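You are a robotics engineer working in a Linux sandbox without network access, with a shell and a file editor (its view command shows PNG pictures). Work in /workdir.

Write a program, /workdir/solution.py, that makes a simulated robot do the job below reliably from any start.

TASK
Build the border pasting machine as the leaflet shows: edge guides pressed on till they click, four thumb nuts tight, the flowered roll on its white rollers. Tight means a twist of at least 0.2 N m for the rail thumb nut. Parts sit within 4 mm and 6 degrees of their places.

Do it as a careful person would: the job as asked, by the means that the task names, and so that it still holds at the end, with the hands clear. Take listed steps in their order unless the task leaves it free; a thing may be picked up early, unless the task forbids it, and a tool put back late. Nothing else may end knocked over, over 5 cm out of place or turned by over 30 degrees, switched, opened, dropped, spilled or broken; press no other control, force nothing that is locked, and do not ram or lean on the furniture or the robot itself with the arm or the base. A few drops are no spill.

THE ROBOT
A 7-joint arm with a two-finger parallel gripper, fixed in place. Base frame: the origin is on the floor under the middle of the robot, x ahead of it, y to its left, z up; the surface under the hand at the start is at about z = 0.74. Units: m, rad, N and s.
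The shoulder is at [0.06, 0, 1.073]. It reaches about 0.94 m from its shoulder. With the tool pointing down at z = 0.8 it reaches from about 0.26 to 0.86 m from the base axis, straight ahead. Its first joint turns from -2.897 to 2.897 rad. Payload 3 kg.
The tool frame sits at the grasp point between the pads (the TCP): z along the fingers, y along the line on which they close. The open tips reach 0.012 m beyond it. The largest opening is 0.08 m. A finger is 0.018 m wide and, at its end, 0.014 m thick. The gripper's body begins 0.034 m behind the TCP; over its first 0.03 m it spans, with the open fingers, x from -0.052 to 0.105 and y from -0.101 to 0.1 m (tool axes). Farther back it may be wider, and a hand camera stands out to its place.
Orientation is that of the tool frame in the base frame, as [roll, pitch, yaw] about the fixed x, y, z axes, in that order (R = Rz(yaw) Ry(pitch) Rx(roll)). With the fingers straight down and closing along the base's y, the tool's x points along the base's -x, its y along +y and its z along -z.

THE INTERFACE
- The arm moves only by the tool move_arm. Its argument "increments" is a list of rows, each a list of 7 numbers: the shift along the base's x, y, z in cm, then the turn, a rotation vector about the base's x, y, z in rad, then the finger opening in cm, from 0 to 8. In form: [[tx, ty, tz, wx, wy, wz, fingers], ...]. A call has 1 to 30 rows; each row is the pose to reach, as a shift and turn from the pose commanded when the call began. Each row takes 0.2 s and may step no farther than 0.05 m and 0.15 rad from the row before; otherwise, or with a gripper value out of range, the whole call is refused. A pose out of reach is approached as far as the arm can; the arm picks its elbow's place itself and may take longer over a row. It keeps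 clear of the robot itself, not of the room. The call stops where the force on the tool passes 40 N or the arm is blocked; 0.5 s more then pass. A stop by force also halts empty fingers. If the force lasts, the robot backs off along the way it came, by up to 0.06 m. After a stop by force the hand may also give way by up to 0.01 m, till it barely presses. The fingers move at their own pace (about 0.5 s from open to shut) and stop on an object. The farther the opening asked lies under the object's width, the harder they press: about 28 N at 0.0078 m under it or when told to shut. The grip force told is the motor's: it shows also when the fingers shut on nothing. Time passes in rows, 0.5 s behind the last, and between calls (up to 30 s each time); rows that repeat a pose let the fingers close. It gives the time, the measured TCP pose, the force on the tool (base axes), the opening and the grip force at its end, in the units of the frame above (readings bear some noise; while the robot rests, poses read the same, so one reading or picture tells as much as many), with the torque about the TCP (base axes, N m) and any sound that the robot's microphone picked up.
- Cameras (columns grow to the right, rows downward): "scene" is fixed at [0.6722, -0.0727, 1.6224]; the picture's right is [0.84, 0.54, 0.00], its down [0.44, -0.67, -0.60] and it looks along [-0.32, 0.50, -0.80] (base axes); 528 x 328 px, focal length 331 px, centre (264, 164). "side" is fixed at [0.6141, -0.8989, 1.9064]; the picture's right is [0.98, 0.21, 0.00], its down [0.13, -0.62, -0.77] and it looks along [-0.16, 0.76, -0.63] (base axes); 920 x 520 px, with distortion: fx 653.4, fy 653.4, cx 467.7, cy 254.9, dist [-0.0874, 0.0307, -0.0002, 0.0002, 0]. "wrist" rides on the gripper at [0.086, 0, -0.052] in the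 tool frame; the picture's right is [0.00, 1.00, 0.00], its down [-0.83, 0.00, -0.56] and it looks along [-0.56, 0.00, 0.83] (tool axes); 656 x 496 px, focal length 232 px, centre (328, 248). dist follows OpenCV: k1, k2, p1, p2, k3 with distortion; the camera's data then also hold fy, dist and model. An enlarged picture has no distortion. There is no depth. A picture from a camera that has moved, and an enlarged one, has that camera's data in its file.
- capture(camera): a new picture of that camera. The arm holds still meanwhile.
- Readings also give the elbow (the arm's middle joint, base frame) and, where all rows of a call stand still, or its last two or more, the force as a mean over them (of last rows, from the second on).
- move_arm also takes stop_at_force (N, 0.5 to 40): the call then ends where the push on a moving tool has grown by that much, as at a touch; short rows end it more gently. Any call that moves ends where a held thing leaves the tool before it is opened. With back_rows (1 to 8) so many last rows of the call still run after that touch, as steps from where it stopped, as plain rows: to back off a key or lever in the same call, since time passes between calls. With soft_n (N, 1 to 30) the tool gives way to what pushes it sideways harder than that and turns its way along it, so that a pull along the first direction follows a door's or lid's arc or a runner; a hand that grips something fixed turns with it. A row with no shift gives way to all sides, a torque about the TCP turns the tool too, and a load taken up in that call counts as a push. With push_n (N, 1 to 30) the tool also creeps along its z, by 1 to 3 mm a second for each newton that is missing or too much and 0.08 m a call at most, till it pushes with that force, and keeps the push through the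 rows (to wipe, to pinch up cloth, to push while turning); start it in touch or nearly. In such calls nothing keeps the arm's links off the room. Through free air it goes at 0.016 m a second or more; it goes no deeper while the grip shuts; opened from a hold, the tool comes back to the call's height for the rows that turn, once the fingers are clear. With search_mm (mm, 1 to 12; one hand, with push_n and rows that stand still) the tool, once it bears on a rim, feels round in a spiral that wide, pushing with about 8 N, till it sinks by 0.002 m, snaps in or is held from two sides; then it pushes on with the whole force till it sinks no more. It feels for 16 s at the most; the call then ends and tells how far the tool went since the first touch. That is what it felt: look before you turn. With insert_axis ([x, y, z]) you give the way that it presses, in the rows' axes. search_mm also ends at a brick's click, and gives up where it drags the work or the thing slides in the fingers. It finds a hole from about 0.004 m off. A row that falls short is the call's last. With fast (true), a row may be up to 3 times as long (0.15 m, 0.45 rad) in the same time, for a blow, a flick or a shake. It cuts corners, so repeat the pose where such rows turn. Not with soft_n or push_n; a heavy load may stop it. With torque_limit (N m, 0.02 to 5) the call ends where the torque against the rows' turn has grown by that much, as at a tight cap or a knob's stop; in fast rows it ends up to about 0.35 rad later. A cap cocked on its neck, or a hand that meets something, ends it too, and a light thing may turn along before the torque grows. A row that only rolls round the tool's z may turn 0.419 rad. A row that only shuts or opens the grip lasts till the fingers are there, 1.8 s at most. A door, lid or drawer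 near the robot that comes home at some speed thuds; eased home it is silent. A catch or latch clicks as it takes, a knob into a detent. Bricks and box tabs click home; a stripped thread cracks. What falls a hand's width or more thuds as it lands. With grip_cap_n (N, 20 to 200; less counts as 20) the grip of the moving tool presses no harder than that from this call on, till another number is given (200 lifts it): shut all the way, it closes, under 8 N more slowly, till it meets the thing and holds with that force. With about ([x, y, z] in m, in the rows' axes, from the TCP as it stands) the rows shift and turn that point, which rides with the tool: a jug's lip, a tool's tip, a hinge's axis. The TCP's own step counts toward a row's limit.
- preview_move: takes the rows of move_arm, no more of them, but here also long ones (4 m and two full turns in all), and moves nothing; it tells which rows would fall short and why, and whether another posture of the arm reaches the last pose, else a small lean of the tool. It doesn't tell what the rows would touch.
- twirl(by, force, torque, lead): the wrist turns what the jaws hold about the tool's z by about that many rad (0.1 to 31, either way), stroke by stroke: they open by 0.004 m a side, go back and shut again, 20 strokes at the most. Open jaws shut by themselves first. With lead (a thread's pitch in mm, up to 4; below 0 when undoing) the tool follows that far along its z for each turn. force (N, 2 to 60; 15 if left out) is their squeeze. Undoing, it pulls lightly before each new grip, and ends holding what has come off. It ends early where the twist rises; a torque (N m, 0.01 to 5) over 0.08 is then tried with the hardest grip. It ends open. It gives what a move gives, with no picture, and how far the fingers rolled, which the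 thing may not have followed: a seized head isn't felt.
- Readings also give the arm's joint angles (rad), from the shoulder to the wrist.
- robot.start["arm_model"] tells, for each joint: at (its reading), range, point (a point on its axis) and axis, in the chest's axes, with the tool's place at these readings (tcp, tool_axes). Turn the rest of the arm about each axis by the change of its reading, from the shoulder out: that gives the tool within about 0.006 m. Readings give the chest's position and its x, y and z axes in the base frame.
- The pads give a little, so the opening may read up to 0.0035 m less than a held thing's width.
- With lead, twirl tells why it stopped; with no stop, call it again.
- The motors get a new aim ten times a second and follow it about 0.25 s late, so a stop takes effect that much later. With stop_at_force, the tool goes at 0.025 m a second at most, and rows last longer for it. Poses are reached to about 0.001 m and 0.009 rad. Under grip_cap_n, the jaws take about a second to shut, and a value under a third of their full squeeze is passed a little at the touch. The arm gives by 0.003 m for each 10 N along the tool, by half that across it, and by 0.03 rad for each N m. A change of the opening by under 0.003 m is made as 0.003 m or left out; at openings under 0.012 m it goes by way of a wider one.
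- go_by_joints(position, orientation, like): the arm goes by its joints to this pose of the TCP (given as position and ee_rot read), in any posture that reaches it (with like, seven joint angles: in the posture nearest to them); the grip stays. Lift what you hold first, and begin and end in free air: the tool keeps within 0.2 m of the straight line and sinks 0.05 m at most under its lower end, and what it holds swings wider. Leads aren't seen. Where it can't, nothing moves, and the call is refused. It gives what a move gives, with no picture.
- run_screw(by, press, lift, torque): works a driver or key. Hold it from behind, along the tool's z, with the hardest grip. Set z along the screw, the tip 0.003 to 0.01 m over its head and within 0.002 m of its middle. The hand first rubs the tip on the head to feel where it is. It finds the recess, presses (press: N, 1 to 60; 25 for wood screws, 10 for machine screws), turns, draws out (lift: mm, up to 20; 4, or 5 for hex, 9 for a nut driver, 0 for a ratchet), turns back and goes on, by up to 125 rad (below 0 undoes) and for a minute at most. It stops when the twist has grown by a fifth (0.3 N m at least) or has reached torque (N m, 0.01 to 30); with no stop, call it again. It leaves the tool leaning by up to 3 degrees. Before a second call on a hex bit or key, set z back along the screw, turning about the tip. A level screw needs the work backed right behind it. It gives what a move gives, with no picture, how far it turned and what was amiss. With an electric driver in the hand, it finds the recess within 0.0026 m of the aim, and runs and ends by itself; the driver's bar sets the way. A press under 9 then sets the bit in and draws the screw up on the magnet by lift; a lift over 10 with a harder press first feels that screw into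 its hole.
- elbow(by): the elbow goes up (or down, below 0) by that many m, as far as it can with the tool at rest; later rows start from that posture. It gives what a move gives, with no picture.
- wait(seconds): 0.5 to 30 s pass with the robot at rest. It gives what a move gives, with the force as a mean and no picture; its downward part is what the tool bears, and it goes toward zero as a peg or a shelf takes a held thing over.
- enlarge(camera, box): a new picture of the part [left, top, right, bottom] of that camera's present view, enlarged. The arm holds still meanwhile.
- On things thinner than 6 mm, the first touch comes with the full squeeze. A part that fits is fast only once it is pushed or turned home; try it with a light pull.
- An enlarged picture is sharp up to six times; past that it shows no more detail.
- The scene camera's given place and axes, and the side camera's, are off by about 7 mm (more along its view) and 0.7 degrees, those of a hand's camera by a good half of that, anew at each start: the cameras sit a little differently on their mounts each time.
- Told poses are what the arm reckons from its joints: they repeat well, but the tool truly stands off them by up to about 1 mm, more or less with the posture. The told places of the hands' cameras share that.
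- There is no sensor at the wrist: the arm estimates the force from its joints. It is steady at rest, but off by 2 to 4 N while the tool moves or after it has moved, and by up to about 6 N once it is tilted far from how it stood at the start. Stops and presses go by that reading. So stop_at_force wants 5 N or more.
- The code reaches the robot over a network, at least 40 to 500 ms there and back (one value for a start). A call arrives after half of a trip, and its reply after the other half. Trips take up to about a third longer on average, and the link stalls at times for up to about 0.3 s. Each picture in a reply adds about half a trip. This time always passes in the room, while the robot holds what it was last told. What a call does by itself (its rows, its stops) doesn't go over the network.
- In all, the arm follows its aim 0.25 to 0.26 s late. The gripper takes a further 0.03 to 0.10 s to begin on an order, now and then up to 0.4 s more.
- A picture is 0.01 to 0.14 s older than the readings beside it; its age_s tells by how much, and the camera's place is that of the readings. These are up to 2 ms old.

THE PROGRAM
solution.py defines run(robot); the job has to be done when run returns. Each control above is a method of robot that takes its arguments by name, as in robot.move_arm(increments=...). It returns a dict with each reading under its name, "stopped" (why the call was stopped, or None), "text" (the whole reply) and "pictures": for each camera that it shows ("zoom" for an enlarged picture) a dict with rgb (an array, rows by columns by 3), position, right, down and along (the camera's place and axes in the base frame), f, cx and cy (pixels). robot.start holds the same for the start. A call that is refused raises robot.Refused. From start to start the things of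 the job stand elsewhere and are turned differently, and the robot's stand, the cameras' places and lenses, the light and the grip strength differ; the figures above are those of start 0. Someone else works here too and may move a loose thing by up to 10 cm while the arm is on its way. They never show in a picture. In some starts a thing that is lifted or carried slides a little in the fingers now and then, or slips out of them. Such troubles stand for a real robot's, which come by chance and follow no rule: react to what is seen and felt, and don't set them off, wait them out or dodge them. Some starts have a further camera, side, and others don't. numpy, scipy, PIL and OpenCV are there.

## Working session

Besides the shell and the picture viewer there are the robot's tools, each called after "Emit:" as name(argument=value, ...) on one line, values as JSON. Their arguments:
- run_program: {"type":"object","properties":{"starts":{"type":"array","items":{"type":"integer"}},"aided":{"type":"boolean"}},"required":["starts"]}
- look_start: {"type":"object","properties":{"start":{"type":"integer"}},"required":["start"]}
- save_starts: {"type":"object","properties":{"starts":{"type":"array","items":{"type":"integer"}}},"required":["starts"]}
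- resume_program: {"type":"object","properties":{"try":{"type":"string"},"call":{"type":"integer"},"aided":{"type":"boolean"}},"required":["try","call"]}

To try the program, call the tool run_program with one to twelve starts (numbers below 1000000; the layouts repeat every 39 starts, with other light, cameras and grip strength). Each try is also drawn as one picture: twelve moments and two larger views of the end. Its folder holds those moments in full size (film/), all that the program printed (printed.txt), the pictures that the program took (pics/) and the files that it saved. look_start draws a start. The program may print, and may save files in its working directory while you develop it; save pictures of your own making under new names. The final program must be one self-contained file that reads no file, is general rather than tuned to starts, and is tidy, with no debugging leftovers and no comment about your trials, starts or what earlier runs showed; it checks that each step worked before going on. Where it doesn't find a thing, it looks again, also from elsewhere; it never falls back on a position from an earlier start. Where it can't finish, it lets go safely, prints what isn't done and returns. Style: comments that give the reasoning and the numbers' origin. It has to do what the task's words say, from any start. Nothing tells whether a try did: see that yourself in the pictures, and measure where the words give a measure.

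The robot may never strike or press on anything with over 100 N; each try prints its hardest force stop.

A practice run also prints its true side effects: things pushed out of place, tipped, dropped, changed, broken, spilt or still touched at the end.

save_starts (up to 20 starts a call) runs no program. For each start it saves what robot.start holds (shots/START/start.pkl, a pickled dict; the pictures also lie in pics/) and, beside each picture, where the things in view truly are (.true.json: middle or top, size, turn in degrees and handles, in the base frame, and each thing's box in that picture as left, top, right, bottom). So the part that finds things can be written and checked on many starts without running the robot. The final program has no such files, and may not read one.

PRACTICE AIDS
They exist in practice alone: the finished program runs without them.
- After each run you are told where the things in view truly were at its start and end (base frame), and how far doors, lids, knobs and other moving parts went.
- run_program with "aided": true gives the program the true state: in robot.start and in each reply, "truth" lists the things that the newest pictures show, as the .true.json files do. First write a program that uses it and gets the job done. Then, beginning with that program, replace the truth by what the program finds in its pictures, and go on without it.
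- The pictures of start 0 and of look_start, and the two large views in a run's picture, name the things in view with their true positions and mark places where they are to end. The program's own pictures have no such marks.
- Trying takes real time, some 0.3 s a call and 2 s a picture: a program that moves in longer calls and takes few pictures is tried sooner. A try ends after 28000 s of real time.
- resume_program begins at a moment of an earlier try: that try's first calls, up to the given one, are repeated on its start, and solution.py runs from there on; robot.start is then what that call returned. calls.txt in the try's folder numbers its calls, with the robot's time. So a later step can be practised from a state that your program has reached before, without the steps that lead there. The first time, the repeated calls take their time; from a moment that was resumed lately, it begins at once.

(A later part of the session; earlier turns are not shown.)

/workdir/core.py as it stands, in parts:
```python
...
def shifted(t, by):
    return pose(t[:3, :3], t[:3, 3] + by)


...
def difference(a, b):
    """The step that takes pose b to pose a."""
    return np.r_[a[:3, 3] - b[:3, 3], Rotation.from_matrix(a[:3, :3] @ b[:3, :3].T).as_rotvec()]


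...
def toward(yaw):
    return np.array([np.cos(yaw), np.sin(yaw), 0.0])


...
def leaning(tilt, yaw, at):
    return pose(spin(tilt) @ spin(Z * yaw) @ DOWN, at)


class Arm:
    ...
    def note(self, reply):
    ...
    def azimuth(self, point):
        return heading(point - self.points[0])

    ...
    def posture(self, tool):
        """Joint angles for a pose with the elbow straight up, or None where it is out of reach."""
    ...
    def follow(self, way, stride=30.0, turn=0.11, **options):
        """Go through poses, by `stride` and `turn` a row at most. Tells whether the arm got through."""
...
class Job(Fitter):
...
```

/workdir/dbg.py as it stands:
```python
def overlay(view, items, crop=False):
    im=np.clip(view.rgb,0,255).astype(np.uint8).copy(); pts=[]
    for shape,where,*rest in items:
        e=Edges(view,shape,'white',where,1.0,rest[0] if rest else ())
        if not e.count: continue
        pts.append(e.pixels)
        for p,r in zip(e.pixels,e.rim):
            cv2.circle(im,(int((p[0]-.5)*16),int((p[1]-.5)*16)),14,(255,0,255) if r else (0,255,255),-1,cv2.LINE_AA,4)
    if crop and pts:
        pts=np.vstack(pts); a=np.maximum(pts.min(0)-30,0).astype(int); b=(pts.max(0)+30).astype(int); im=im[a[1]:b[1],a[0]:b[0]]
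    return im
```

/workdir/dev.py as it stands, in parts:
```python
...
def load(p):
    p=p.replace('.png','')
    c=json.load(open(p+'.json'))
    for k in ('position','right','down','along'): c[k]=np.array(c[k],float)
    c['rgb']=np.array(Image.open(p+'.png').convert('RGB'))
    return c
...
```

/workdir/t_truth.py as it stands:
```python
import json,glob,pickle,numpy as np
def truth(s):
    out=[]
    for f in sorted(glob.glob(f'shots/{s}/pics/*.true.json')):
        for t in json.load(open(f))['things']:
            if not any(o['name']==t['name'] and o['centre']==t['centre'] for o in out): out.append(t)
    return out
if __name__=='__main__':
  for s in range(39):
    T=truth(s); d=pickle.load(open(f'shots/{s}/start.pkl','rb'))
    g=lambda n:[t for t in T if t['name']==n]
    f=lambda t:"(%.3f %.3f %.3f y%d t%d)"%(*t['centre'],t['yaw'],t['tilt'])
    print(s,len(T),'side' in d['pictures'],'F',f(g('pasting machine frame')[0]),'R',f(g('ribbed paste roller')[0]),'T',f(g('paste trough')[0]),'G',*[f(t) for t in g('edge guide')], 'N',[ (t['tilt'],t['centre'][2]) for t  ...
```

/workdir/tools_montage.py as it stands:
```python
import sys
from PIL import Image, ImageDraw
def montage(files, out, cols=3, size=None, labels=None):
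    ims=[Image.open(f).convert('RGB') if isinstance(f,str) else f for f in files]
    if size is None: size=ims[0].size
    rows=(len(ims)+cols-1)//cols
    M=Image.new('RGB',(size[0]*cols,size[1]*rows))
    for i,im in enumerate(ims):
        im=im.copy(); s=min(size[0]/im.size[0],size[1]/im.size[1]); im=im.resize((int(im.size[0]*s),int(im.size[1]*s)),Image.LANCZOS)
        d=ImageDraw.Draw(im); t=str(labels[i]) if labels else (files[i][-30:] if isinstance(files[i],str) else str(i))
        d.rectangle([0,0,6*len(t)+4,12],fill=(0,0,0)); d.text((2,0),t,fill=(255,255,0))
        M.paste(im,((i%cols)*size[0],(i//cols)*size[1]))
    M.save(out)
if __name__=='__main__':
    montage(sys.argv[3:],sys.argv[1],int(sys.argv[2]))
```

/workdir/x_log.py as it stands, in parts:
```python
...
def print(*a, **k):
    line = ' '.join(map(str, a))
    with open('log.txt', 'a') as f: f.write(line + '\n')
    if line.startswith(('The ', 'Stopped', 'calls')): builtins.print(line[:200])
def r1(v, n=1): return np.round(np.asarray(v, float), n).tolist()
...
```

```bash
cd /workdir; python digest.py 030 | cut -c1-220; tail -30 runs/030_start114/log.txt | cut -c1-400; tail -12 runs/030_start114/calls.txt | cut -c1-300
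```

```text
030_start55 The machine is built. calls 1116 real 3363 s |  {} boards 2 fixtures 3  grip gives tw [0.33, 0.29, 0.3, 0.15, 0.22]
   minq {'find_leaflet': (0.83, 'white', '27'), 'check_part': (0.69, 'brass', '769'), 'grip': (0.69, '12', '875'), 'fit_frame': (0.59, 'green', '720'), 'check_seat': (0.73, 'white', '661')}
  s4 white roller: the arm was held up on its way (stopped in row 4: the held thing left the tool; the commanded pose is now the measured one)
030_start59 The machine is built. calls 1098 real 3339 s |  {} boards 2 fixtures 3  grip gives tw [0.35, 0.3, 0.29, 0.33]
   minq {'find_leaflet': (0.83, 'white', '27'), 'check_part': (0.45, 'blue', '377'), 'grip': (0.67, '3', '282'), 'fit_frame': (0.67, 'green', '788'), 'check_seat': (0.74, 'blue', '461')}
  s0 trough: the arm was held up on its way (stopped in row 4: the held thing left the tool; the commanded pose is now the measured one)
  s6 edge guide: the edge guide is not where it was
  s7 edge guide: the edge guide did not click
  s7 #568['heard: thud, thud']
  s7 edge guide: the arm was held up on its way (stopped in row 13: the held thing left the tool; the commanded pose is now the measured one)
  s7 edge guide shove: [55.0, 44.0] [0.5 x0 y15 o13] [0.5 x0 y15 o13] seat daring 0.0 call 640 10s at [365.0, 453.0, 748.0]
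  s7 slid pic682 q=0.80 d=[-0.3, 0.1, 1.0] r=[0.3, 7.1, 1.0] w=13.8 learn
  s10 slid pic822 q=0.89 d=[0.2, 0.0, 3.0] r=[-0.1, 0.0, 0.0] w=24.6 imprint
030_start62 The machine is built. calls 888 real 2807 s |  {} boards 2 fixtures 3  grip gives tw [0.47, 0.55, 0.36, 0.38]
   minq {'find_leaflet': (0.65, 'white', '27'), 'check_part': (0.67, 'brass', '566'), 'grip': (0.64, '3', '248'), 'fit_frame': (0.71, 'green', '813'), 'check_seat': (0.66, 'black', '269')}
030_start114 Stopped: the arm was hel calls 103 real 254 s |  {} boards 2 fixtures 3  grip  tw []
   minq {'find_leaflet': (0.74, 'white', '27')}
  s Stopped: the arm was held up on its way (None). Not built in: trough, paste roller, wiper, press roller, white roller, white roller, edge guide, edge 
030_start116 The machine is built. calls 887 real 2791 s |  {} boards 2 fixtures 3  grip gives tw [0.51, 0.46, 0.5, 0.51]
   minq {'find_leaflet': (0.77, 'white', '27'), 'fit_frame': (0.64, 'green', '694'), 'check_part': (0.75, 'brass', '742'), 'grip': (0.67, '6', '392'), 'check_seat': (0.69, 'white', '586')}
  s0 draw: r 796 [-12.1, -17.5, 0.0] call 138
  s6 edge guide g4.1 [6.9 x0 y40 o27] [2.5 x0 y40 o23] halt1 daring 0.8 call 374 28s at [363.0, 809.0, 747.0]
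  s7 edge guide shove: [55.0, -43.0] [2.5 x0 y30 o13] [0.4 x0 y30 o13] seat daring 0.0 call 454 36s at [337.0, 816.0, 747.0]
030_start142 The machine is built. calls 933 real 2847 s |  {} boards 2 fixtures 3  grip gives tw [0.32, 0.28, 0.42, 0.41]
   minq {'find_leaflet': (0.87, 'white', '27'), 'check_part': (0.68, 'brass', '745'), 'grip': (0.6, '13', '817'), 'fit_frame': (0.71, 'green', '673'), 'check_seat': (0.72, 'black', '266')}
  s5 white roller: the arm was held up on its way (stopped in row 8: the held thing left the tool; the commanded pose is now the measured one)
  s7 edge guide shove: [-31.0, -33.0] [0.5 x0 y15 o13] [2.0 x0 y15 o13] seat daring 0.0 call 432 17s at [341.0, 413.0, 748.0]
   fit find_leaflet white pic27 n=9 q=0.74 d=[11.4, 2.8, 0.1] r=[-0.0, 0.0, 1.8]
   fit find_leaflet white pic45 n=13 q=0.78 d=[8.2, 0.5, 0.3] r=[-0.1, 0.0, -1.8]
   #49 elbow rows=0 {'by': 0.3} t=127 z=854.0 F=[-0.4, -1.2, -1.0] w=79.9 q3=-1.72  
   fit recognise brass pic52 n=2 q=0.78 d=[-0.0, 0.0, 0.0] r=[0.2, 0.4, 14.5]
   #53 elbow rows=0 {'by': 0.3} t=138 z=853.9 F=[-1.6, -0.6, -1.6] w=79.9 q3=-2.34  
   #57 elbow rows=0 {'by': 0.3} t=144 z=853.6 F=[-1.8, 0.1, -1.0] w=79.9 q3=-2.46  
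   fit recognise brass pic60 n=2 q=0.78 d=[0.0, -0.0, -0.0] r=[0.1, -0.0, 8.8]
   #61 elbow rows=0 {'by': 0.3} t=156 z=854.0 F=[-3.1, 1.0, -1.4] w=79.9 q3=-2.60  
   #65 elbow rows=0 {'by': 0.3} t=163 z=947.5 F=[-2.4, -0.2, -1.3] w=79.9 q3=-2.14  
   fit recognise white pic68 n=2 q=0.78 d=[-0.0, -0.0, 0.1] r=[-0.0, 0.1, -0.0]
   #69 elbow rows=0 {'by': 0.3} t=171 z=955.5 F=[-2.4, 0.3, -0.7] w=79.9 q3=-2.04  
   #73 elbow rows=0 {'by': 0.3} t=177 z=953.5 F=[-0.5, 0.5, -1.0] w=79.9 q3=-2.06  
   fit recognise white pic76 n=2 q=0.88 d=[-0.0, -0.0, -0.0] r=[-0.0, 0.0, -0.0]
   #77 elbow rows=0 {'by': 0.3} t=185 z=948.0 F=[-1.7, -0.2, -1.1] w=79.9 q3=-2.29  
   #81 elbow rows=0 {'by': 0.3} t=191 z=912.4 F=[-1.5, -1.0, -1.4] w=79.9 q3=-2.18  
   fit recognise white pic84 n=2 q=0.96 d=[0.0, 0.0, -0.0] r=[-0.0, -0.0, -0.0]
   #85 elbow rows=0 {'by': 0.3} t=199 z=910.2 F=[-2.0, 1.5, -1.8] w=79.9 q3=-2.33  
   #89 elbow rows=0 {'by': 0.3} t=207 z=841.6 F=[-1.2, 0.0, -0.3] w=79.9 q3=-1.41  
   fit recognise brass pic92 n=2 q=0.77 d=[-0.0, -0.1, 0.1] r=[1.8, 2.3, -2.7]
   #93 elbow rows=0 {'by': 0.3} t=221 z=845.4 F=[-1.7, 1.9, -0.8] w=79.9 q3=-1.18  
   #97 elbow rows=0 {'by': 0.3} t=227 z=853.4 F=[-1.8, 0.9, -0.3] w=79.9 q3=-2.31  
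   fit recognise brass pic100 n=2 q=0.78 d=[0.0, 0.0, -0.0] r=[0.0, -0.0, 2.1]
   #101 elbow rows=0 {'by': 0.3} t=239 z=854.6 F=[-0.9, 0.1, -1.2] w=79.9 q3=-2.21  
Stopped: the arm was held up on its way (None). Not built in: trough, paste roller, wiper, press roller, white roller, white roller, edge guide, edge guide, rail, rail, thumb nut, thumb nut, thumb nut, thumb nut, flowered roll
calls 103 real 254 s
92 214.3 s enlarge
93 220.8 s elbow
94 224.1 s move_arm
95 225.4 s wait
96 225.7 s enlarge
97 226.9 s elbow
98 231.8 s move_arm
99 233.1 s wait
100 233.4 s enlarge
101 238.9 s elbow
102 243.0 s move_arm
103 244.8 s move_arm
```

```bash
cd /workdir && cat src/45*.py; cat x_log.py
```

```text
# ---------------------------------------------------------------- finding the parts

SEEN = 0.58  # a right fit has a quality of 0.7 and more, a wrong one 0.5 and less
WELL_SEEN = 0.72  # short of this, a shadow's edge may have passed for a part's
FRAME_SEEN = 0.45  # the frame's edges are green on green, and parts hide many of them


def nearest(views, point, count):
    showing = [view for view in views if view.shows(point, 10)]
    return sorted(showing, key=lambda view: np.linalg.norm(view.eye - point))[:count]


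def best_fit(shape, colour, guesses, views, reach, **options):
    return max((fit(shape, colour, guess, views, reach, **options) for guess in guesses),
               key=lambda found: found[1], default=(None, 0.0))


def centred(views, colour, point, radius):
    """The point at which the rays to the middle of the colour round a point meet."""
    for _ in range(5):
        normal, push = 0.02 * np.eye(3), 0.02 * point
        for view in views:
            disc = view.project(point) + rings(np.linspace(0.2, 1, 6), 0)[:, :2] * radius * view.f / view.depth(point)
            weights = view.sample(view.likeness(colour), disc[None])[0] * np.linalg.norm(disc - disc.mean(0), axis=1)
            ray = view.ray(np.average(disc, axis=0, weights=weights + 1e-3))
            across = np.eye(3) - np.outer(ray, ray)
            normal, push = normal + across, push + across @ view.eye
        point = np.linalg.solve(normal, push)
    return point


def recognise(kind, where, views, others):
    """The pose of a part that lies about there, from close views, and the fit's quality."""
    guesses = [where @ turn for turn in kind.guesses]
    if kind.half.max() < 20:
        middle = centred(views, kind.colour, where[:3, 3], 1.3 * kind.half.max())
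        guesses += [pose(guess[:3, :3], middle) for guess in guesses]
    else:  # far pictures tell a height least well
        guesses += [shifted(guess, up * Z) for guess in guesses for up in (-7, 7)]
    where, _ = best_fit(kind.shape, kind.colour, guesses, views, 6, shift=8, turn=0.5, others=others)
    return fit(kind.shape, kind.colour, where, views, 2, others=others)


def blobs(mask, least):
    """The connected areas of a mask that have at least so many cells."""
    labels, count = ndimage.label(mask)
    return [labels == k for k in range(1, count + 1) if (labels == k).sum() >= least]


def bench_top(views, middle):
    """The rectangle that holds all of the bench's paint: its pose and half sides."""
    grid = level_grid(middle, (900, 900), 5)
    paint = ndimage.binary_opening(mosaic(views, 'bench', grid, BENCH) > 0.5, iterations=2)
    centre, sides, degrees = cv2.minAreaRect(np.float32(grid[np.any(blobs(paint, 300), axis=0)]))
    return flat(*centre, BENCH, degrees * DEG), np.array(sides) / 2


def heaps(views, area, half):
    """Mounds over pale areas that are larger than any part. The heap of cloth is 115 high, and its
    sides rise by 1.5 in 1."""
    grid = level_grid(area, half, 4)
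    pale = ndimage.binary_closing(mosaic(views, 'cloth', grid, BENCH + 10) > 0.4, iterations=2)
    for blob in blobs(ndimage.binary_opening(pale, np.ones((7, 7))), 1500):
        height = np.minimum(1.5 * 4 * ndimage.distance_transform_edt(np.pad(blob, 1))[1:-1, 1:-1], 115)
        rims = [(cv2.approxPolyDP(cv2.convexHull(np.float32(grid[blob & (height >= z)])), 4, True), z)
                for z in (0, 0.9 * height.max())]
        yield Shape().solid([(x, y, BENCH + z) for rim, z in rims for x, y in rim[:, 0]])


def board_guesses(homes, parts):
    return [flat(*part.pose[:2, 3], BENCH, heading(part.pose[:3, 0])) @ turn @ inv(flat(x, y, 0, yaw))
            for kind, x, y, yaw in homes for part in parts if part.kind is kind for turn in END_FOR_END]


class Survey(Bench):
    """Finds the frame, the parts and what else stands on the bench."""

    def find_frame(self):
        """Its place to a centimetre or two. The scene camera tells where to look first."""
        shoulder, ahead = self.arm.points[0], self.arm.azimuth(self.arm.tool[:3, 3])
        scene = View(self.arm.robot.start['pictures']['scene'])
        places = [where[:3, 3] for _, where in FRAME_PATTERN.search([scene], pose(None, shoulder), (850, 850), 0.4)]
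        for place in places[:2] + [shoulder + 550 * toward(ahead + turn * DEG) for turn in (0, 40, -40, 80, -80)]:
            view = self.overview(*place[:2])
            for _, where in FRAME_PATTERN.search([view], pose(None, place), (250, 250), 0.5) if view else ():
                return where, view
        raise Trouble('the frame was not found')

    def overviews(self, middle, aside=0.0):
        """Overlapping pictures of the bench to both sides of a point."""
        places = [(-110, y, 0) for y in (130, 380)] + [(130, y, 0) for y in (380, 130, -130, -380)]
        places += [(-110, y, 0) for y in (-380, -130)]
        places = apply(flat(*middle, self.arm.azimuth(middle)), np.array(places) + aside)
        return [view for view in (self.overview(x, y) for x, y, _ in places) if view]

    def stand_frame(self, guess, views):
        """The frame looks much the same from both ends; its slots tell which is which."""
        where = FRAME_PATTERN.search(views, guess, (60, 60), -1)[0][1]
        views = nearest(views, where[:3, 3], 3)
        ends = [fit(FRAME, 'green', where @ turn, views, 14, **UPRIGHT)[0] for turn in END_FOR_END]
        self.frame, _ = best_fit(FRAME, 'green', ends, views, 6, **UPRIGHT)

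    def calibrate(self, views):
        """Learn the camera's mount from the frame, seen from four sides, and from the pads."""
        middle = apply(self.frame, (0, 0, 45))
        close = [self.view(middle, [250], (150, 150, 40), [turn], (slant, 30, 45))
                 for turn, slant in [(-90, 42), (0, 5), (90, 42), (180, 15)]]
        close = [view for view in close if view]
        self.overview(*(middle - 200 * toward(self.arm.azimuth(middle)))[:2])  # the bench behind the pads
        pads = self.camera.picture(apply(self.arm.tool, corners_round(np.zeros(3), (12, 58, 14))))
        self.frame = self.camera.learn_mount(close + views[:1], self.frame, pads, self.arm.tool)
        for view in views + close:
            view.camera = view.told @ self.camera.mount
        return close

    def take_stock(self):
        guess, view = self.find_frame()
        views = [view, *self.overviews(guess[:3, 3])]
        self.camera.learn_tint(views, apply(guess, np.vstack([border(150, 105, 0), border(180, 135, 0)])))
        self.stand_frame(guess, views)
        self.find_leaflet(views)
        views += self.calibrate(views)
        self.find_leaflet(views)
        self.top = bench_top(self.screened(views), self.frame)
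        self.list_parts(views)

    def find_leaflet(self, views):
        self.furniture = [(BENCH_SLAB, np.eye(4))]
        for _, where in LEAFLET_PATTERN.search(views, self.frame, (600, 600), 0.35)[:1]:
            self.furniture.append((LEAFLET, fit(LEAFLET, 'white', where, views, 20, **UPRIGHT)[0]))

    def screens(self):
        return [*self.furniture[1:], (FRAME, self.frame)]

    def screened(self, views):
        """The views, told what the leaflet and the frame hide in them."""
        for view in views:
            view.uncovered(self.screens())
        return views

    def look_round(self, aside=0.0):
        """Find the frame and all loose things anew."""
        views = self.overviews(self.frame[:3, 3], aside)
        self.follow_frame(views)
        self.list_parts(self.screened(views))

    def follow_frame(self, views):
        """Find the frame where it may have been moved to; it isn't turned end for end by that."""
        places = [where for _, where in FRAME_PATTERN.search(views, self.frame, (140, 140), 0)[:2]]
        guesses = [where @ turn for where in places for turn in END_FOR_END
                   if (where @ turn)[:3, 0] @ self.frame[:3, 0] > 0]
        found = [fit(FRAME, 'green', guess, nearest(views, guess[:3, 3], 3), 14, **UPRIGHT)[0] for guess in guesses]
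        where, quality = best_fit(FRAME, 'green', [self.frame, *found], nearest(views, self.frame[:3, 3], 4), 5, **UPRIGHT)
        if quality > FRAME_SEEN:
            self.frame = where

    def missing(self, kind):
        return kind.count - sum(part.kind is kind for part in self.parts)

    def loose(self, kind=None):
        return [part for part in self.parts if part.seat is None and kind in (None, part.kind)]

    def possible(self, kind, where):
        """Whether a part can be there: within the arm's 940 mm, and neither in the ground nor in
        the leaflet, whose margin looks like a long, pale part."""
        skin, leaflet = apply(where, kind.skin), self.furniture[1:]
        return (self.distance_out(where[:3, 3]) < 940 and (skin[:, 2] - self.ground(skin)).min() > -6
                and np.median(gaps(skin, leaflet, 40)) > (25 if kind.colour == 'white' else 0))

    def sightings(self, kind, views, area, half):
        """Parts of a kind that the views show where no known part lies, the likeliest first."""
        places = [(score, place, rests) for pattern, rests in kind.sights
                  for score, place in pattern.search(views, area, half, 0.3)]
        found = []
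        for score, place, rests in sorted(places, key=lambda sighting: -sighting[0]):
            guesses = [place @ rest for rest in rests]
            middle = guesses[0][:3, 3]
            if (len(found) < kind.count + 3 and self.possible(kind, guesses[0])
                    and not any(part.covers(middle) for part in self.loose() + found)):
                where, quality = best_fit(kind.shape, kind.colour, guesses, nearest(views, middle, 4), 7,
                                          shift=5, turn=0.1, others=self.screens())
                found.append(Part(kind, where, score + quality))
        return sorted(found, key=lambda part: -part.score)

    def fit_board(self, board, guesses, views, **beliefs):
        others = [thing for thing in self.things()[1:] if thing[0] not in self.boards]
        where, quality = best_fit(board, 'tan', guesses, views, 8, others=others, **beliefs)
        if quality > SEEN:
            self.boards[board] = standing(where)

    def list_parts(self, views):
        self.parts, spares = [part for part in self.parts if part.seat is not None], []
        self.heaps = list(heaps(views, *self.top))
        for kind in filter(self.missing, KINDS):
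            found, wanted = self.sightings(kind, views, self.top[0], self.top[1] + 10), self.missing(kind)
            self.parts += found[:wanted]
            spares += found[wanted:]
        for board, homes in HOMES:
            last = [self.boards[board]] if board in self.boards else []
            self.fit_board(board, board_guesses(homes, self.loose()) + last, views, **UPRIGHT)
        for part in sorted(self.loose(), key=lambda part: self.arm.azimuth(part.pose[:3, 3])):
            self.confirm(part)
        self.admit(spares)

    def admit(self, sighted):
        """Take in those of the sighted parts that are still missing and stand a close look."""
        for part in sighted:
            if self.missing(part.kind) and not self.doubles(part, part.pose):
                self.parts.append(part)
                self.confirm(part)

    def doubles(self, part, where):
        """Whether another part of the same kind is known to lie there."""
        return any(other is not part and other.kind is part.kind
                   and np.linalg.norm(self.place_of(other)[:3, 3] - where[:3, 3]) < 9 for other in self.parts)

    def confirm(self, part):
        """Measure a loose part from close by, or strike it off where it isn't there."""
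        kind, views = part.kind, self.close_views(part)
        others = around(part.pose[:3, 3], 200, self.things(part)[1:])
        where, quality = recognise(kind, part.pose, views, others) if views else (part.pose, 0)
        if quality > SEEN and self.possible(kind, where) and not self.doubles(part, where):
            part.pose = kind.squared(where)
        else:
            self.parts.remove(part)

    def find_again(self, part):
        """Look for a part where it was, and then round about there."""
        kind, last = part.kind, part.pose[:3, 3]
        self.confirm(part)
        if self.missing(kind):
            views = [self.view(np.r_[last[:2], BENCH], [330, 430], (190, 190, 0), turns)
                     for turns in [(-50, -20, 0), (50, 80, 20)]]
            views = self.screened([view for view in views if view])
            self.admit(self.sightings(kind, views, pose(None, last), (170, 170)))
# ---- development only
import pickle, time, sys
LOG = {'n': 0, 'truth': {}, 'quiet': False, 'tools': {}}
import builtins
def print(*a, **k):
    line = ' '.join(map(str, a))
    with open('log.txt', 'a') as f: f.write(line + '\n')
    if line.startswith(('The ', 'Stopped', 'calls')): builtins.print(line[:200])
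def r1(v, n=1): return np.round(np.asarray(v, float), n).tolist()
KEYS = ('time', 'position', 'ee_rot', 'contact', 'moment', 'gripper', 'finger_', 'joint', 'elbow', 'chest')
class Spy:
    def __init__(self, robot): self.robot, self.start = robot, robot.start
    def __getattr__(self, name):
        def call(**k):
            r = getattr(self.robot, name)(**k); LOG['n'] += 1
            for t in r.get('truth', ()): LOG['truth'][(t['name'], tuple(np.round(t['centre'], 2)))] = t
            if name == 'enlarge':
                LOG['pic'] = LOG['n']; LOG['tools'][LOG['n']] = LOG['last']; pickle.dump(LOG['tools'], open('tools.pkl', 'wb'))
            if 'position' in r: LOG['last'] = (r['position'], r['ee_rot'], r['gripper_width'])
            if name == 'enlarge': pass
            elif 'position' in r and name != 'wait':
                opts = {a: b for a, b in k.items() if a != 'increments'}
                if set(opts) - {'stop_at_force'} or r['stopped'] or 'heard' in r['text']:
                    print(f"   #{LOG['n']} {name} rows={len(k.get('increments', ()))} {opts} t={r['time']:.0f} z={r['position'][2]*1000:.1f} F={r1(r['contact_force'])} w={r['gripper_width']*1000:.1f} q3={r['joint angles'][2]:.2f} {str(r['stopped'] or '')[:90]}", [l for l in r['text'].split('\n') if ':' not in l or l.startswith('heard') or name == 'twirl' and not l.startswith(KEYS)] or '')
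            return r
        return call
_fit = fit
def fit(shape, colour, where, views, *a, **k):
    w, q = _fit(shape, colour, where, views, *a, **k)
    caller = sys._getframe(1).f_code.co_name
    if caller not in ('<genexpr>', '<listcomp>', 'samples', 'take_stock', 'stand_frame', 'check_grip', 'follow_frame'):
        ax = k.get('axes', np.eye(3)); d = difference(w, where)
        print(f"   fit {caller} {colour} pic{LOG.get('pic')} n={len(views)} q={q:.2f} d={r1(d[:3] @ ax)} r={r1(d[3:] @ ax / DEG)}")
        if LOG.get('draw') and caller != 'recognise':
            for i, v in enumerate(views):
                im = np.clip(v.rgb, 0, 255).astype(np.uint8).copy(); e = Edges(v, shape, colour, w, 1.0, k.get('others', ()))
                for p in (e.pixels if e.count else ()): cv2.circle(im, (int((p[0]-.5)*16), int((p[1]-.5)*16)), 14, (255, 0, 255), -1, cv2.LINE_AA, 4)
                cv2.imwrite(f"fit_{LOG.get('pic'):04d}_{i}_{caller}.jpg", im[..., ::-1])
    return w, q
def desc(h):
    t, y = tilt_and_yaw(h.tool); l = h.tool[:3, :3].T @ t
    return '[%.1f x%d y%d o%d]' % (h.cost, round(l[0] / DEG), round(l[1] / DEG), h.opening)
def dump(b, name):
    shapes = {id(s): n for n, s in dict(BENCH_SLAB=BENCH_SLAB, LEAFLET=LEAFLET, ROLLER_BOARD=ROLLER_BOARD, RAIL_BOARD=RAIL_BOARD).items()}
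    pickle.dump(dict(n=LOG['n'], frame=b.frame, top=b.top, mount=b.camera.mount, seat=b.camera.seat, balance=b.camera.balance, opening=b.arm.opening,
                     boards=[(shapes[id(s)], w) for s, w in b.boards.items()], fixtures=[(shapes.get(id(s)) or s.solids[0][0], w) for s, w in b.fixtures],
                     parts=[(KINDS.index(p.kind), p.pose, p.seat) for p in b.parts]), open(name, 'wb'))
def restore(b, st):
    b.frame, b.top = st['frame'], st['top']; b.camera.mount, b.camera.seat, b.camera.balance = st['mount'], st['seat'], st['balance']
    b.furniture = [(globals()[s], w) for s, w in st['fixtures'] if isinstance(s, str)]; b.heaps = [Shape().solid(s) for s, w in st['fixtures'] if not isinstance(s, str)]; b.parts = []; b.arm.opening = st['opening']
    b.boards = {globals()[s]: w for s, w in st['boards']}
    for k, w, seat in st['parts']:
        b.parts.append(Part(KINDS[k], w)); b.parts[-1].seat = seat

_check_grip = 0
_fit_load = Hands.fit_load
def fit_load(self, shape, view, slides, shift, turn):
    w, q = _fit_load(self, shape, view, slides, shift, turn); d = difference(inv(self.arm.tool) @ w, inv(self.load.held.tool))
    how = 'learn' if shift[0] == 1 else ('imprint' if isinstance(shape, Imprint) else 'model') + ('' if shift[2] == 2 else '-fixed')
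    print(f"   grip pic{LOG['pic']} q={q:.2f} d={r1(d[:3])} r={r1(d[3:] / DEG)} w={self.arm.width:.1f} {how}")
    return w, q
Hands.fit_load = fit_load
_fit_board = Survey.fit_board
def fit_board(self, board, guesses, views, **k):
    was = self.boards.get(board); _fit_board(self, board, guesses, views, **k)
    if was is not None and self.boards[board] is not was: print('   board', r1(difference(self.boards[board], was)[[0, 1, 5]] * [1, 1, 57.3]))
Survey.fit_board = fit_board
_picture = Camera.picture
def picture(self, points):
    LOG['view'] = _picture(self, points); return LOG['view']
Camera.picture = picture

def resume(robot, d, s, w, cls=None):
    class F: start = pickle.load(open(f'/workdir/shots/{s % 39}/start.pkl', 'rb'))
    b = (cls or Hands)(F); b.arm.robot = Spy(robot); b.arm.note(b.arm.robot.wait(seconds=0.5)); b.arm.aim = b.arm.tool
    restore(b, pickle.load(open(f'/workdir/runs/{d}/{w}', 'rb'))); return b
_tighten = Fitter.tighten
def tighten(self):
    seen, note = [], self.arm.note
    def spy(reply): seen.append(reply['moment'][2]); return note(reply)
    self.arm.note = spy
    try: t = _tighten(self)
    finally: del self.arm.note
    print('   tighten', round(float(np.mean(seen[1:6])), 2), r1(seen[7:-1], 2), 'gives', round(t, 2)); return t
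Fitter.tighten = tighten
```

```bash
cd /workdir && cat x_try.py; cat build.py; cat runview.py | head -40; python - <<'E'
import pickle,numpy as np
from scipy.spatial.transform import Rotation as R
T=pickle.load(open('runs/030_start114/tools.pkl','rb'))
for n,(p,r,w) in T.items():
    M=R.from_euler('xyz',r).as_matrix(); p=np.array(p)*1000
    az=np.arctan2(p[1],p[0]-60)
    print(n,np.round(p),'r',round(np.hypot(p[0]-60,p[1])),'az',round(np.degrees(az)),'z',np.round(M[:,2],2),'yaw-az',round(np.degrees((np.arctan2(M[1,0],M[0,0])-az+np.pi)%(2*np.pi)-np.pi)))
E
grep -h "elbow" runs/030_start{62,55,59,142,116}/log.txt | awk '{print $(NF)}' | tr '\n' ' '; for s in 62 55 59 142 116; do grep -c elbow runs/030_start$s/log.txt; done
```

```text
def run(robot):
    b = resume(robot, '018_start0', 0, 'w_9.pkl', Job)
    for kind, seat in STEPS[10:]: b.build_in(kind, seat)
    b.stand_clear()
import glob,sys
src=''.join(open(f).read() for f in sorted(glob.glob('/workdir/src/*.py')))
open('/workdir/core.py','w').write(src)
extra=''.join('\n\n'+open(f).read() for f in sys.argv[1:])
open('/workdir/solution.py','w').write(src+extra)
from core import *
import core,dev,time,glob,pickle
from PIL import Image
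from tools_montage import montage
from t_truth import truth
exec(open('dbg.py').read())
class Run:
    """Pictures of a run by the number in its printed log."""
    def __init__(s,d,state='w_stock.pkl'):
        d=d if '/' in d else 'runs/'+d
        s.d=d; s.st=pickle.load(open(state if '/' in state else d+'/'+state,'rb')); s.tools=pickle.load(open(d+'/tools.pkl','rb'))
        files=sorted(glob.glob(d+'/pics/*_zoom.png'),key=lambda f:int(f.split('/')[-1].split('_')[0]))
        s.files=dict(zip(s.tools,files[len(files)-len(s.tools):]))
    def __call__(s,n):
        st=s.st; v=View(dev.load(s.files[n]),st['balance']); p,r,w=s.tools[n]
        v.tool=pose(Rotation.from_euler('xyz',r).as_matrix(),np.array(p)*1000); v.told=v.tool@st['seat']; v.camera=v.told@st['mount']
        v.screens=[(fingers_shape(w*1000),v.tool),(PALM,v.tool)]; return v
    def raw(s,n): return np.array(Image.open(s.files[n]).convert('RGB'))
    def parts(s,kind): return [w for k,w,_ in s.st['parts'] if KINDS[k] is kind]
def show(ims,out='v/m.png',cols=3,size=None,labels=None):
    montage([Image.fromarray(i) for i in ims],out,cols,size,labels)
if __name__=='__main__':
    import sys
    R=Run(sys.argv[1]); ns=[int(a) for a in sys.argv[2:]]; show([R.raw(n) for n in ns],cols=min(4,len(ns)),size=(492,372),labels=ns)
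3 [ 276.  324. 1094.] r 389 az 56 z [-0.07 -0.1  -0.99] yaw-az 180
6 [  89.  303. 1093.] r 304 az 85 z [-0.01 -0.12 -0.99] yaw-az 180
9 [-116.  424. 1094.] r 459 az 113 z [ 0.05 -0.11 -0.99] yaw-az 180
12 [ -10.  633. 1093.] r 636 az 96 z [ 0.01 -0.12 -0.99] yaw-az -180
15 [ 198.  515. 1094.] r 533 az 75 z [-0.03 -0.12 -0.99] yaw-az 180
18 [ 414.  399. 1093.] r 533 az 48 z [-0.08 -0.09 -0.99] yaw-az 180
21 [ 627.  290. 1093.] r 636 az 27 z [-0.11 -0.06 -0.99] yaw-az 180
24 [ 510.   88. 1094.] r 459 az 11 z [-0.11 -0.02 -0.99] yaw-az 180
27 [ 296.  192. 1094.] r 304 az 39 z [-0.1  -0.08 -0.99] yaw-az 180
30 [232. 391. 964.] r 428 az 66 z [ 0.13 -0.06 -0.99] yaw-az 86
33 [282. 415. 961.] r 470 az 62 z [-0.14 -0.26 -0.96] yaw-az 180
36 [321. 341. 954.] r 430 az 53 z [-0.3   0.16 -0.94] yaw-az -81
39 [255. 362. 967.] r 411 az 62 z [ 0.06  0.11 -0.99] yaw-az 0
43 [ 150.  170. 1094.] r 193 az 62 z [-0.06 -0.11 -0.99] yaw-az 180
45 [ 150.  170. 1094.] r 193 az 62 z [-0.06 -0.11 -0.99] yaw-az 180
48 [448.  92. 854.] r 399 az 13 z [ 0.13  0.18 -0.98] yaw-az -140
52 [450.  88. 854.] r 400 az 13 z [ 0.2  -0.1  -0.97] yaw-az 140
56 [626. 152. 854.] r 586 az 15 z [ 0.21 -0.09 -0.97] yaw-az 140
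60 [623. 156. 854.] r 584 az 16 z [ 0.13  0.19 -0.97] yaw-az -141
64 [410. 177. 948.] r 393 az 27 z [ 0.22 -0.04 -0.97] yaw-az 143
68 [469. 180. 955.] r 447 az 24 z [-0. -0. -1.] yaw-az 66
72 [502. 160. 954.] r 470 az 20 z [-0.    0.24 -0.97] yaw-az 70
76 [443. 205. 948.] r 435 az 28 z [ 0.22 -0.04 -0.97] yaw-az 142
80 [559. 287. 912.] r 576 az 30 z [ 0.22 -0.04 -0.97] yaw-az 140
84 [591. 240. 911.] r 583 az 24 z [-0.    0.24 -0.97] yaw-az 66
88 [363. 192. 842.] r 359 az 32 z [ 0.  0. -1.] yaw-az 142
92 [334. 196. 845.] r 337 az 36 z [-0.08  0.21 -0.97] yaw-az -106
96 [464. 310. 853.] r 509 az 38 z [ 0.05  0.22 -0.97] yaw-az -140
100 [468. 307. 855.] r 510 az 37 z [ 0.22 -0.01 -0.97] yaw-az 140
q3=1.34 q3=0.34 q3=0.45 q3=1.46 q3=2.23 q3=2.76 q3=2.15 q3=2.39 q3=2.82 q3=2.60 q3=2.44 q3=2.34 q3=2.34 q3=2.36 q3=2.31 q3=2.49 q3=2.61 q3=2.62 q3=2.78 q3=2.79 q3=2.69 q3=2.85 q3=2.84 q3=2.67 q3=2.36 q3=2.50 q3=2.41 q3=2.36 q3=2.58 q3=2.66 q3=2.27 q3=2.47 q3=2.51 q3=2.37 q3=2.68 q3=2.45 q3=2.68 q3=2.76 q3=2.47 q3=2.50 q3=2.79 q3=2.12 q3=2.67 q3=2.79 q3=2.17 q3=2.50 q3=2.25 q3=2.48 q3=2.47 q3=2.67 q3=1.95 q3=2.05 q3=2.38 q3=2.67 q3=2.85 q3=2.67 q3=2.62 q3=2.53 q3=2.37 q3=2.48 q3=2.57 q3=2.77 q3=2.37 q3=2.62 q3=2.42 q3=2.22 q3=2.19 q3=2.13 q3=2.13 q3=2.66 q3=2.76 q3=2.83 q3=2.76 q3=2.40 q3=2.19 q3=2.60 q3=2.81 q3=2.61 q3=2.80 q3=2.67 q3=2.23 q3=2.74 q3=2.69 q3=2.77 q3=1.92 q3=2.77 q3=2.71 q3=2.75 q3=2.77 q3=2.67 q3=2.60 q3=2.43 q3=2.54 q3=2.74 q3=2.81 q3=2.65 q3=1.92 q3=2.83 q3=2.81 q3=2.85 q3=2.80 q3=2.48 q3=2.63 q3=2.39 q3=1.97 q3=2.51 q3=2.78 q3=2.42 q3=2.79 q3=2.73 q3=2.48 q3=2.63 q3=2.74 q3=2.10 q3=2.46 q3=2.77 q3=2.67 q3=2.71 q3=2.70 q3=2.83 q3=2.38 q3=2.52 q3=2.62 q3=2.51 q3=2.71 q3=2.71 q3=2.80 q3=2.81 q3=2.78 q3=2.72 q3=2.73 q3=2.60 q3=2.46 q3=2.46 q3=2.71 q3=2.74 q3=2.73 q3=2.81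 q3=2.77 q3=2.81 q3=2.70 q3=2.42 q3=1.92 q3=2.46 q3=2.47 q3=2.69 q3=2.67 q3=2.63 q3=2.57 q3=2.81 q3=2.80 q3=2.43 q3=2.15 q3=2.64 q3=2.55 q3=2.76 q3=2.86 q3=2.66 q3=2.62 q3=2.44 q3=0.51 q3=-0.77 q3=-1.05 q3=-0.81 q3=-0.37 q3=-0.96 q3=0.66 3
157
6
0
1
```

```bash
cd /workdir && grep -m3 -n -B2 "elbow" runs/030_start55/log.txt | cut -c1-160; cat > x_try.py <<'E'
def run(robot):
    class F: start = pickle.load(open('/workdir/shots/36/start.pkl', 'rb'))
    b = Job(F); arm = b.arm; arm.robot = robot; arm.note(robot.wait(seconds=0.5)); arm.aim = arm.tool
    say = lambda s: builtins.print(s, r1(arm.joints, 2), r1(arm.tool[:3, 3]), arm.stopped, 'mine', r1(arm.posture(arm.tool), 2))
    say('start')
    arm.follow([shifted(arm.aim, (1090 - arm.aim[2, 3]) * Z)] * 2); say('up')
    az = arm.azimuth(arm.tool[:3, 3])
    home = leaning(0 * Z, az + np.pi, arm.points[0] + 520 * toward(az) + 20 * Z)
    r = robot.go_by_joints(position=list(home[:3, 3] / 1000), orientation=list(Rotation.from_matrix(home[:3, :3]).as_euler('xyz')), like=list(arm.posture(home)))
    arm.note(r); say('joints'); builtins.print(r['text'], r1(difference(arm.tool, home), 3))
    arm.aim = arm.tool
    arm.follow([shifted(arm.aim, -100 * Z)] * 2); say('down')
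E
python build.py x_log.py x_try.py
```

```text
1-   fit find_leaflet white pic27 n=9 q=0.83 d=[11.1, 5.4, 0.1] r=[-0.0, -0.0, 0.4]
2:   #37 elbow rows=0 {'by': 0.3} t=76 z=952.3 F=[-0.2, -1.9, 0.2] w=79.9 q3=1.46  
3:   #41 elbow rows=0 {'by': 0.3} t=85 z=964.6 F=[-0.6, 0.5, 1.1] w=79.9 q3=2.23  
4-   fit find_leaflet white pic47 n=13 q=0.79 d=[7.5, 10.1, 0.1] r=[-0.0, 0.0, 0.6]
5:   #48 elbow rows=0 {'by': 0.3} t=124 z=1093.5 F=[-0.1, -1.1, -1.0] w=79.9 q3=2.76  
```

Emit:
resume_program(try="030_start114", call=101)

```text
start 114: the program ran to its end; ended at 248 s after 4 calls; force stops 0; side effects: none; picture: runs/031_start114/film.png
truly, at the start (base frame, m): pasting machine frame middle [0.265, 0.377, 0.789], turned 134.0 degrees; ribbed paste roller middle [0.001, 0.667, 0.776], turned -47.0 degrees; press roller middle [0.041, 0.625, 0.764], turned -47.0 degrees; idler roller middle [0.074, 0.59, 0.762], turned -47.0 degrees; idler roller middle [0.105, 0.557, 0.762], turned -47.0 degrees; wiper bar middle [0.138, 0.522, 0.764], turned -47.0 degrees; flowered border roll middle [0.133, 0.739, 0.773], turned -47.0 degrees; paste trough middle [0.591, 0.281, 0.76], turned -140.0 degrees; keeper rail middle [0.467, 0.166, 0.76], turned -50.0 degrees; keeper rail middle [0.5, 0.193, 0.76], turned -50.0 degrees; edge guide middle [0.154, 0.49, 0.752], turned -19.0 degrees; edge guide middle [0.087, 0.785, 0.755], turned 133.0 degrees; rail thumb nut middle [0.337, 0.194, 0.751], turned -155.0 degrees; rail thumb nut middle [0.621, 0.152, 0.755], turned -173.0 degrees; rail thumb nut middle [0.464, 0.306, 0.755], turned -134.0 degrees; rail thumb nut middle [0.446, 0.088, 0.755], turned 88.0 degrees
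truly, at the end (base frame, m): pasting machine frame middle [0.265, 0.377, 0.789], turned 134.0 degrees; ribbed paste roller middle [0.001, 0.667, 0.776], turned -47.0 degrees; press roller middle [0.041, 0.625, 0.764], turned -47.0 degrees; idler roller middle [0.074, 0.59, 0.762], turned -47.0 degrees; idler roller middle [0.105, 0.557, 0.762], turned -47.0 degrees; wiper bar middle [0.138, 0.522, 0.764], turned -47.0 degrees; flowered border roll middle [0.133, 0.739, 0.773], turned -47.0 degrees; paste trough middle [0.591, 0.281, 0.76], turned -140.0 degrees; keeper rail middle [0.467, 0.166, 0.76], turned -50.0 degrees; keeper rail middle [0.5, 0.193, 0.76], turned -50.0 degrees; edge guide middle [0.154, 0.49, 0.752], turned -19.0 degrees; edge guide middle [0.087, 0.785, 0.755], turned 133.0 degrees; rail thumb nut middle [0.337, 0.194, 0.751], turned -155.0 degrees; rail thumb nut middle [0.621, 0.152, 0.755], turned -173.0 degrees; rail thumb nut middle [0.464, 0.306, 0.755], turned -134.0 degrees; rail thumb nut middle [0.446, 0.088, 0.755], turned 88.0 degrees
start [2.81, -0.44, -2.21, 2.38, -1.08, 0.54, 1.52] [467.6, 307.1, 854.4] None mine [0.62, 0.25, 0.0, 2.45, -0.5, 0.3, 1.14]
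up [1.91, -0.5, -1.1, 2.26, -0.71, 1.08, 1.22] [467.4, 306.5, 1089.6] None mine [0.69, -0.21, 0.0, 2.3, -0.2, 0.89, 0.85]
joints [0.65, -0.1, -0.0, 2.13, -0.0, 1.11, 0.0] [475.4, 312.6, 1092.7] None mine [0.65, -0.1, 0.0, 2.13, -0.0, 1.11, 0.0]
time: 245.9
position: [0.4754, 0.3126, 1.0927]
ee_rot: [-3.138, 0.004, -2.497]
contact_force: [-1.1, -0.1, -1.6]
moment: [0.03, -0.12, -0.02]
gripper_width: 0.0799
finger_force: 0.1
joint angles: [0.649, -0.099, -0.003, 2.129, -0.003, 1.108, 0.003]
elbow: [0.101, 0.03, 1.3959]
chest position: [0.0, -0.0001, 1.0728]
chest axes: [[1.0, 0.0, 0.0], [0.0, 1.0, 0.0], [0.0, 0.0, 1.0]] [-0.134, -0.02, -0.3, -0.0, -0.005, -0.0]
down [0.64, 0.01, 0.0, 2.27, -0.0, 0.86, 0.0] [475.8, 312.6, 993.4] None mine [0.65, 0.01, 0.0, 2.27, -0.01, 0.86, 0.0]
```

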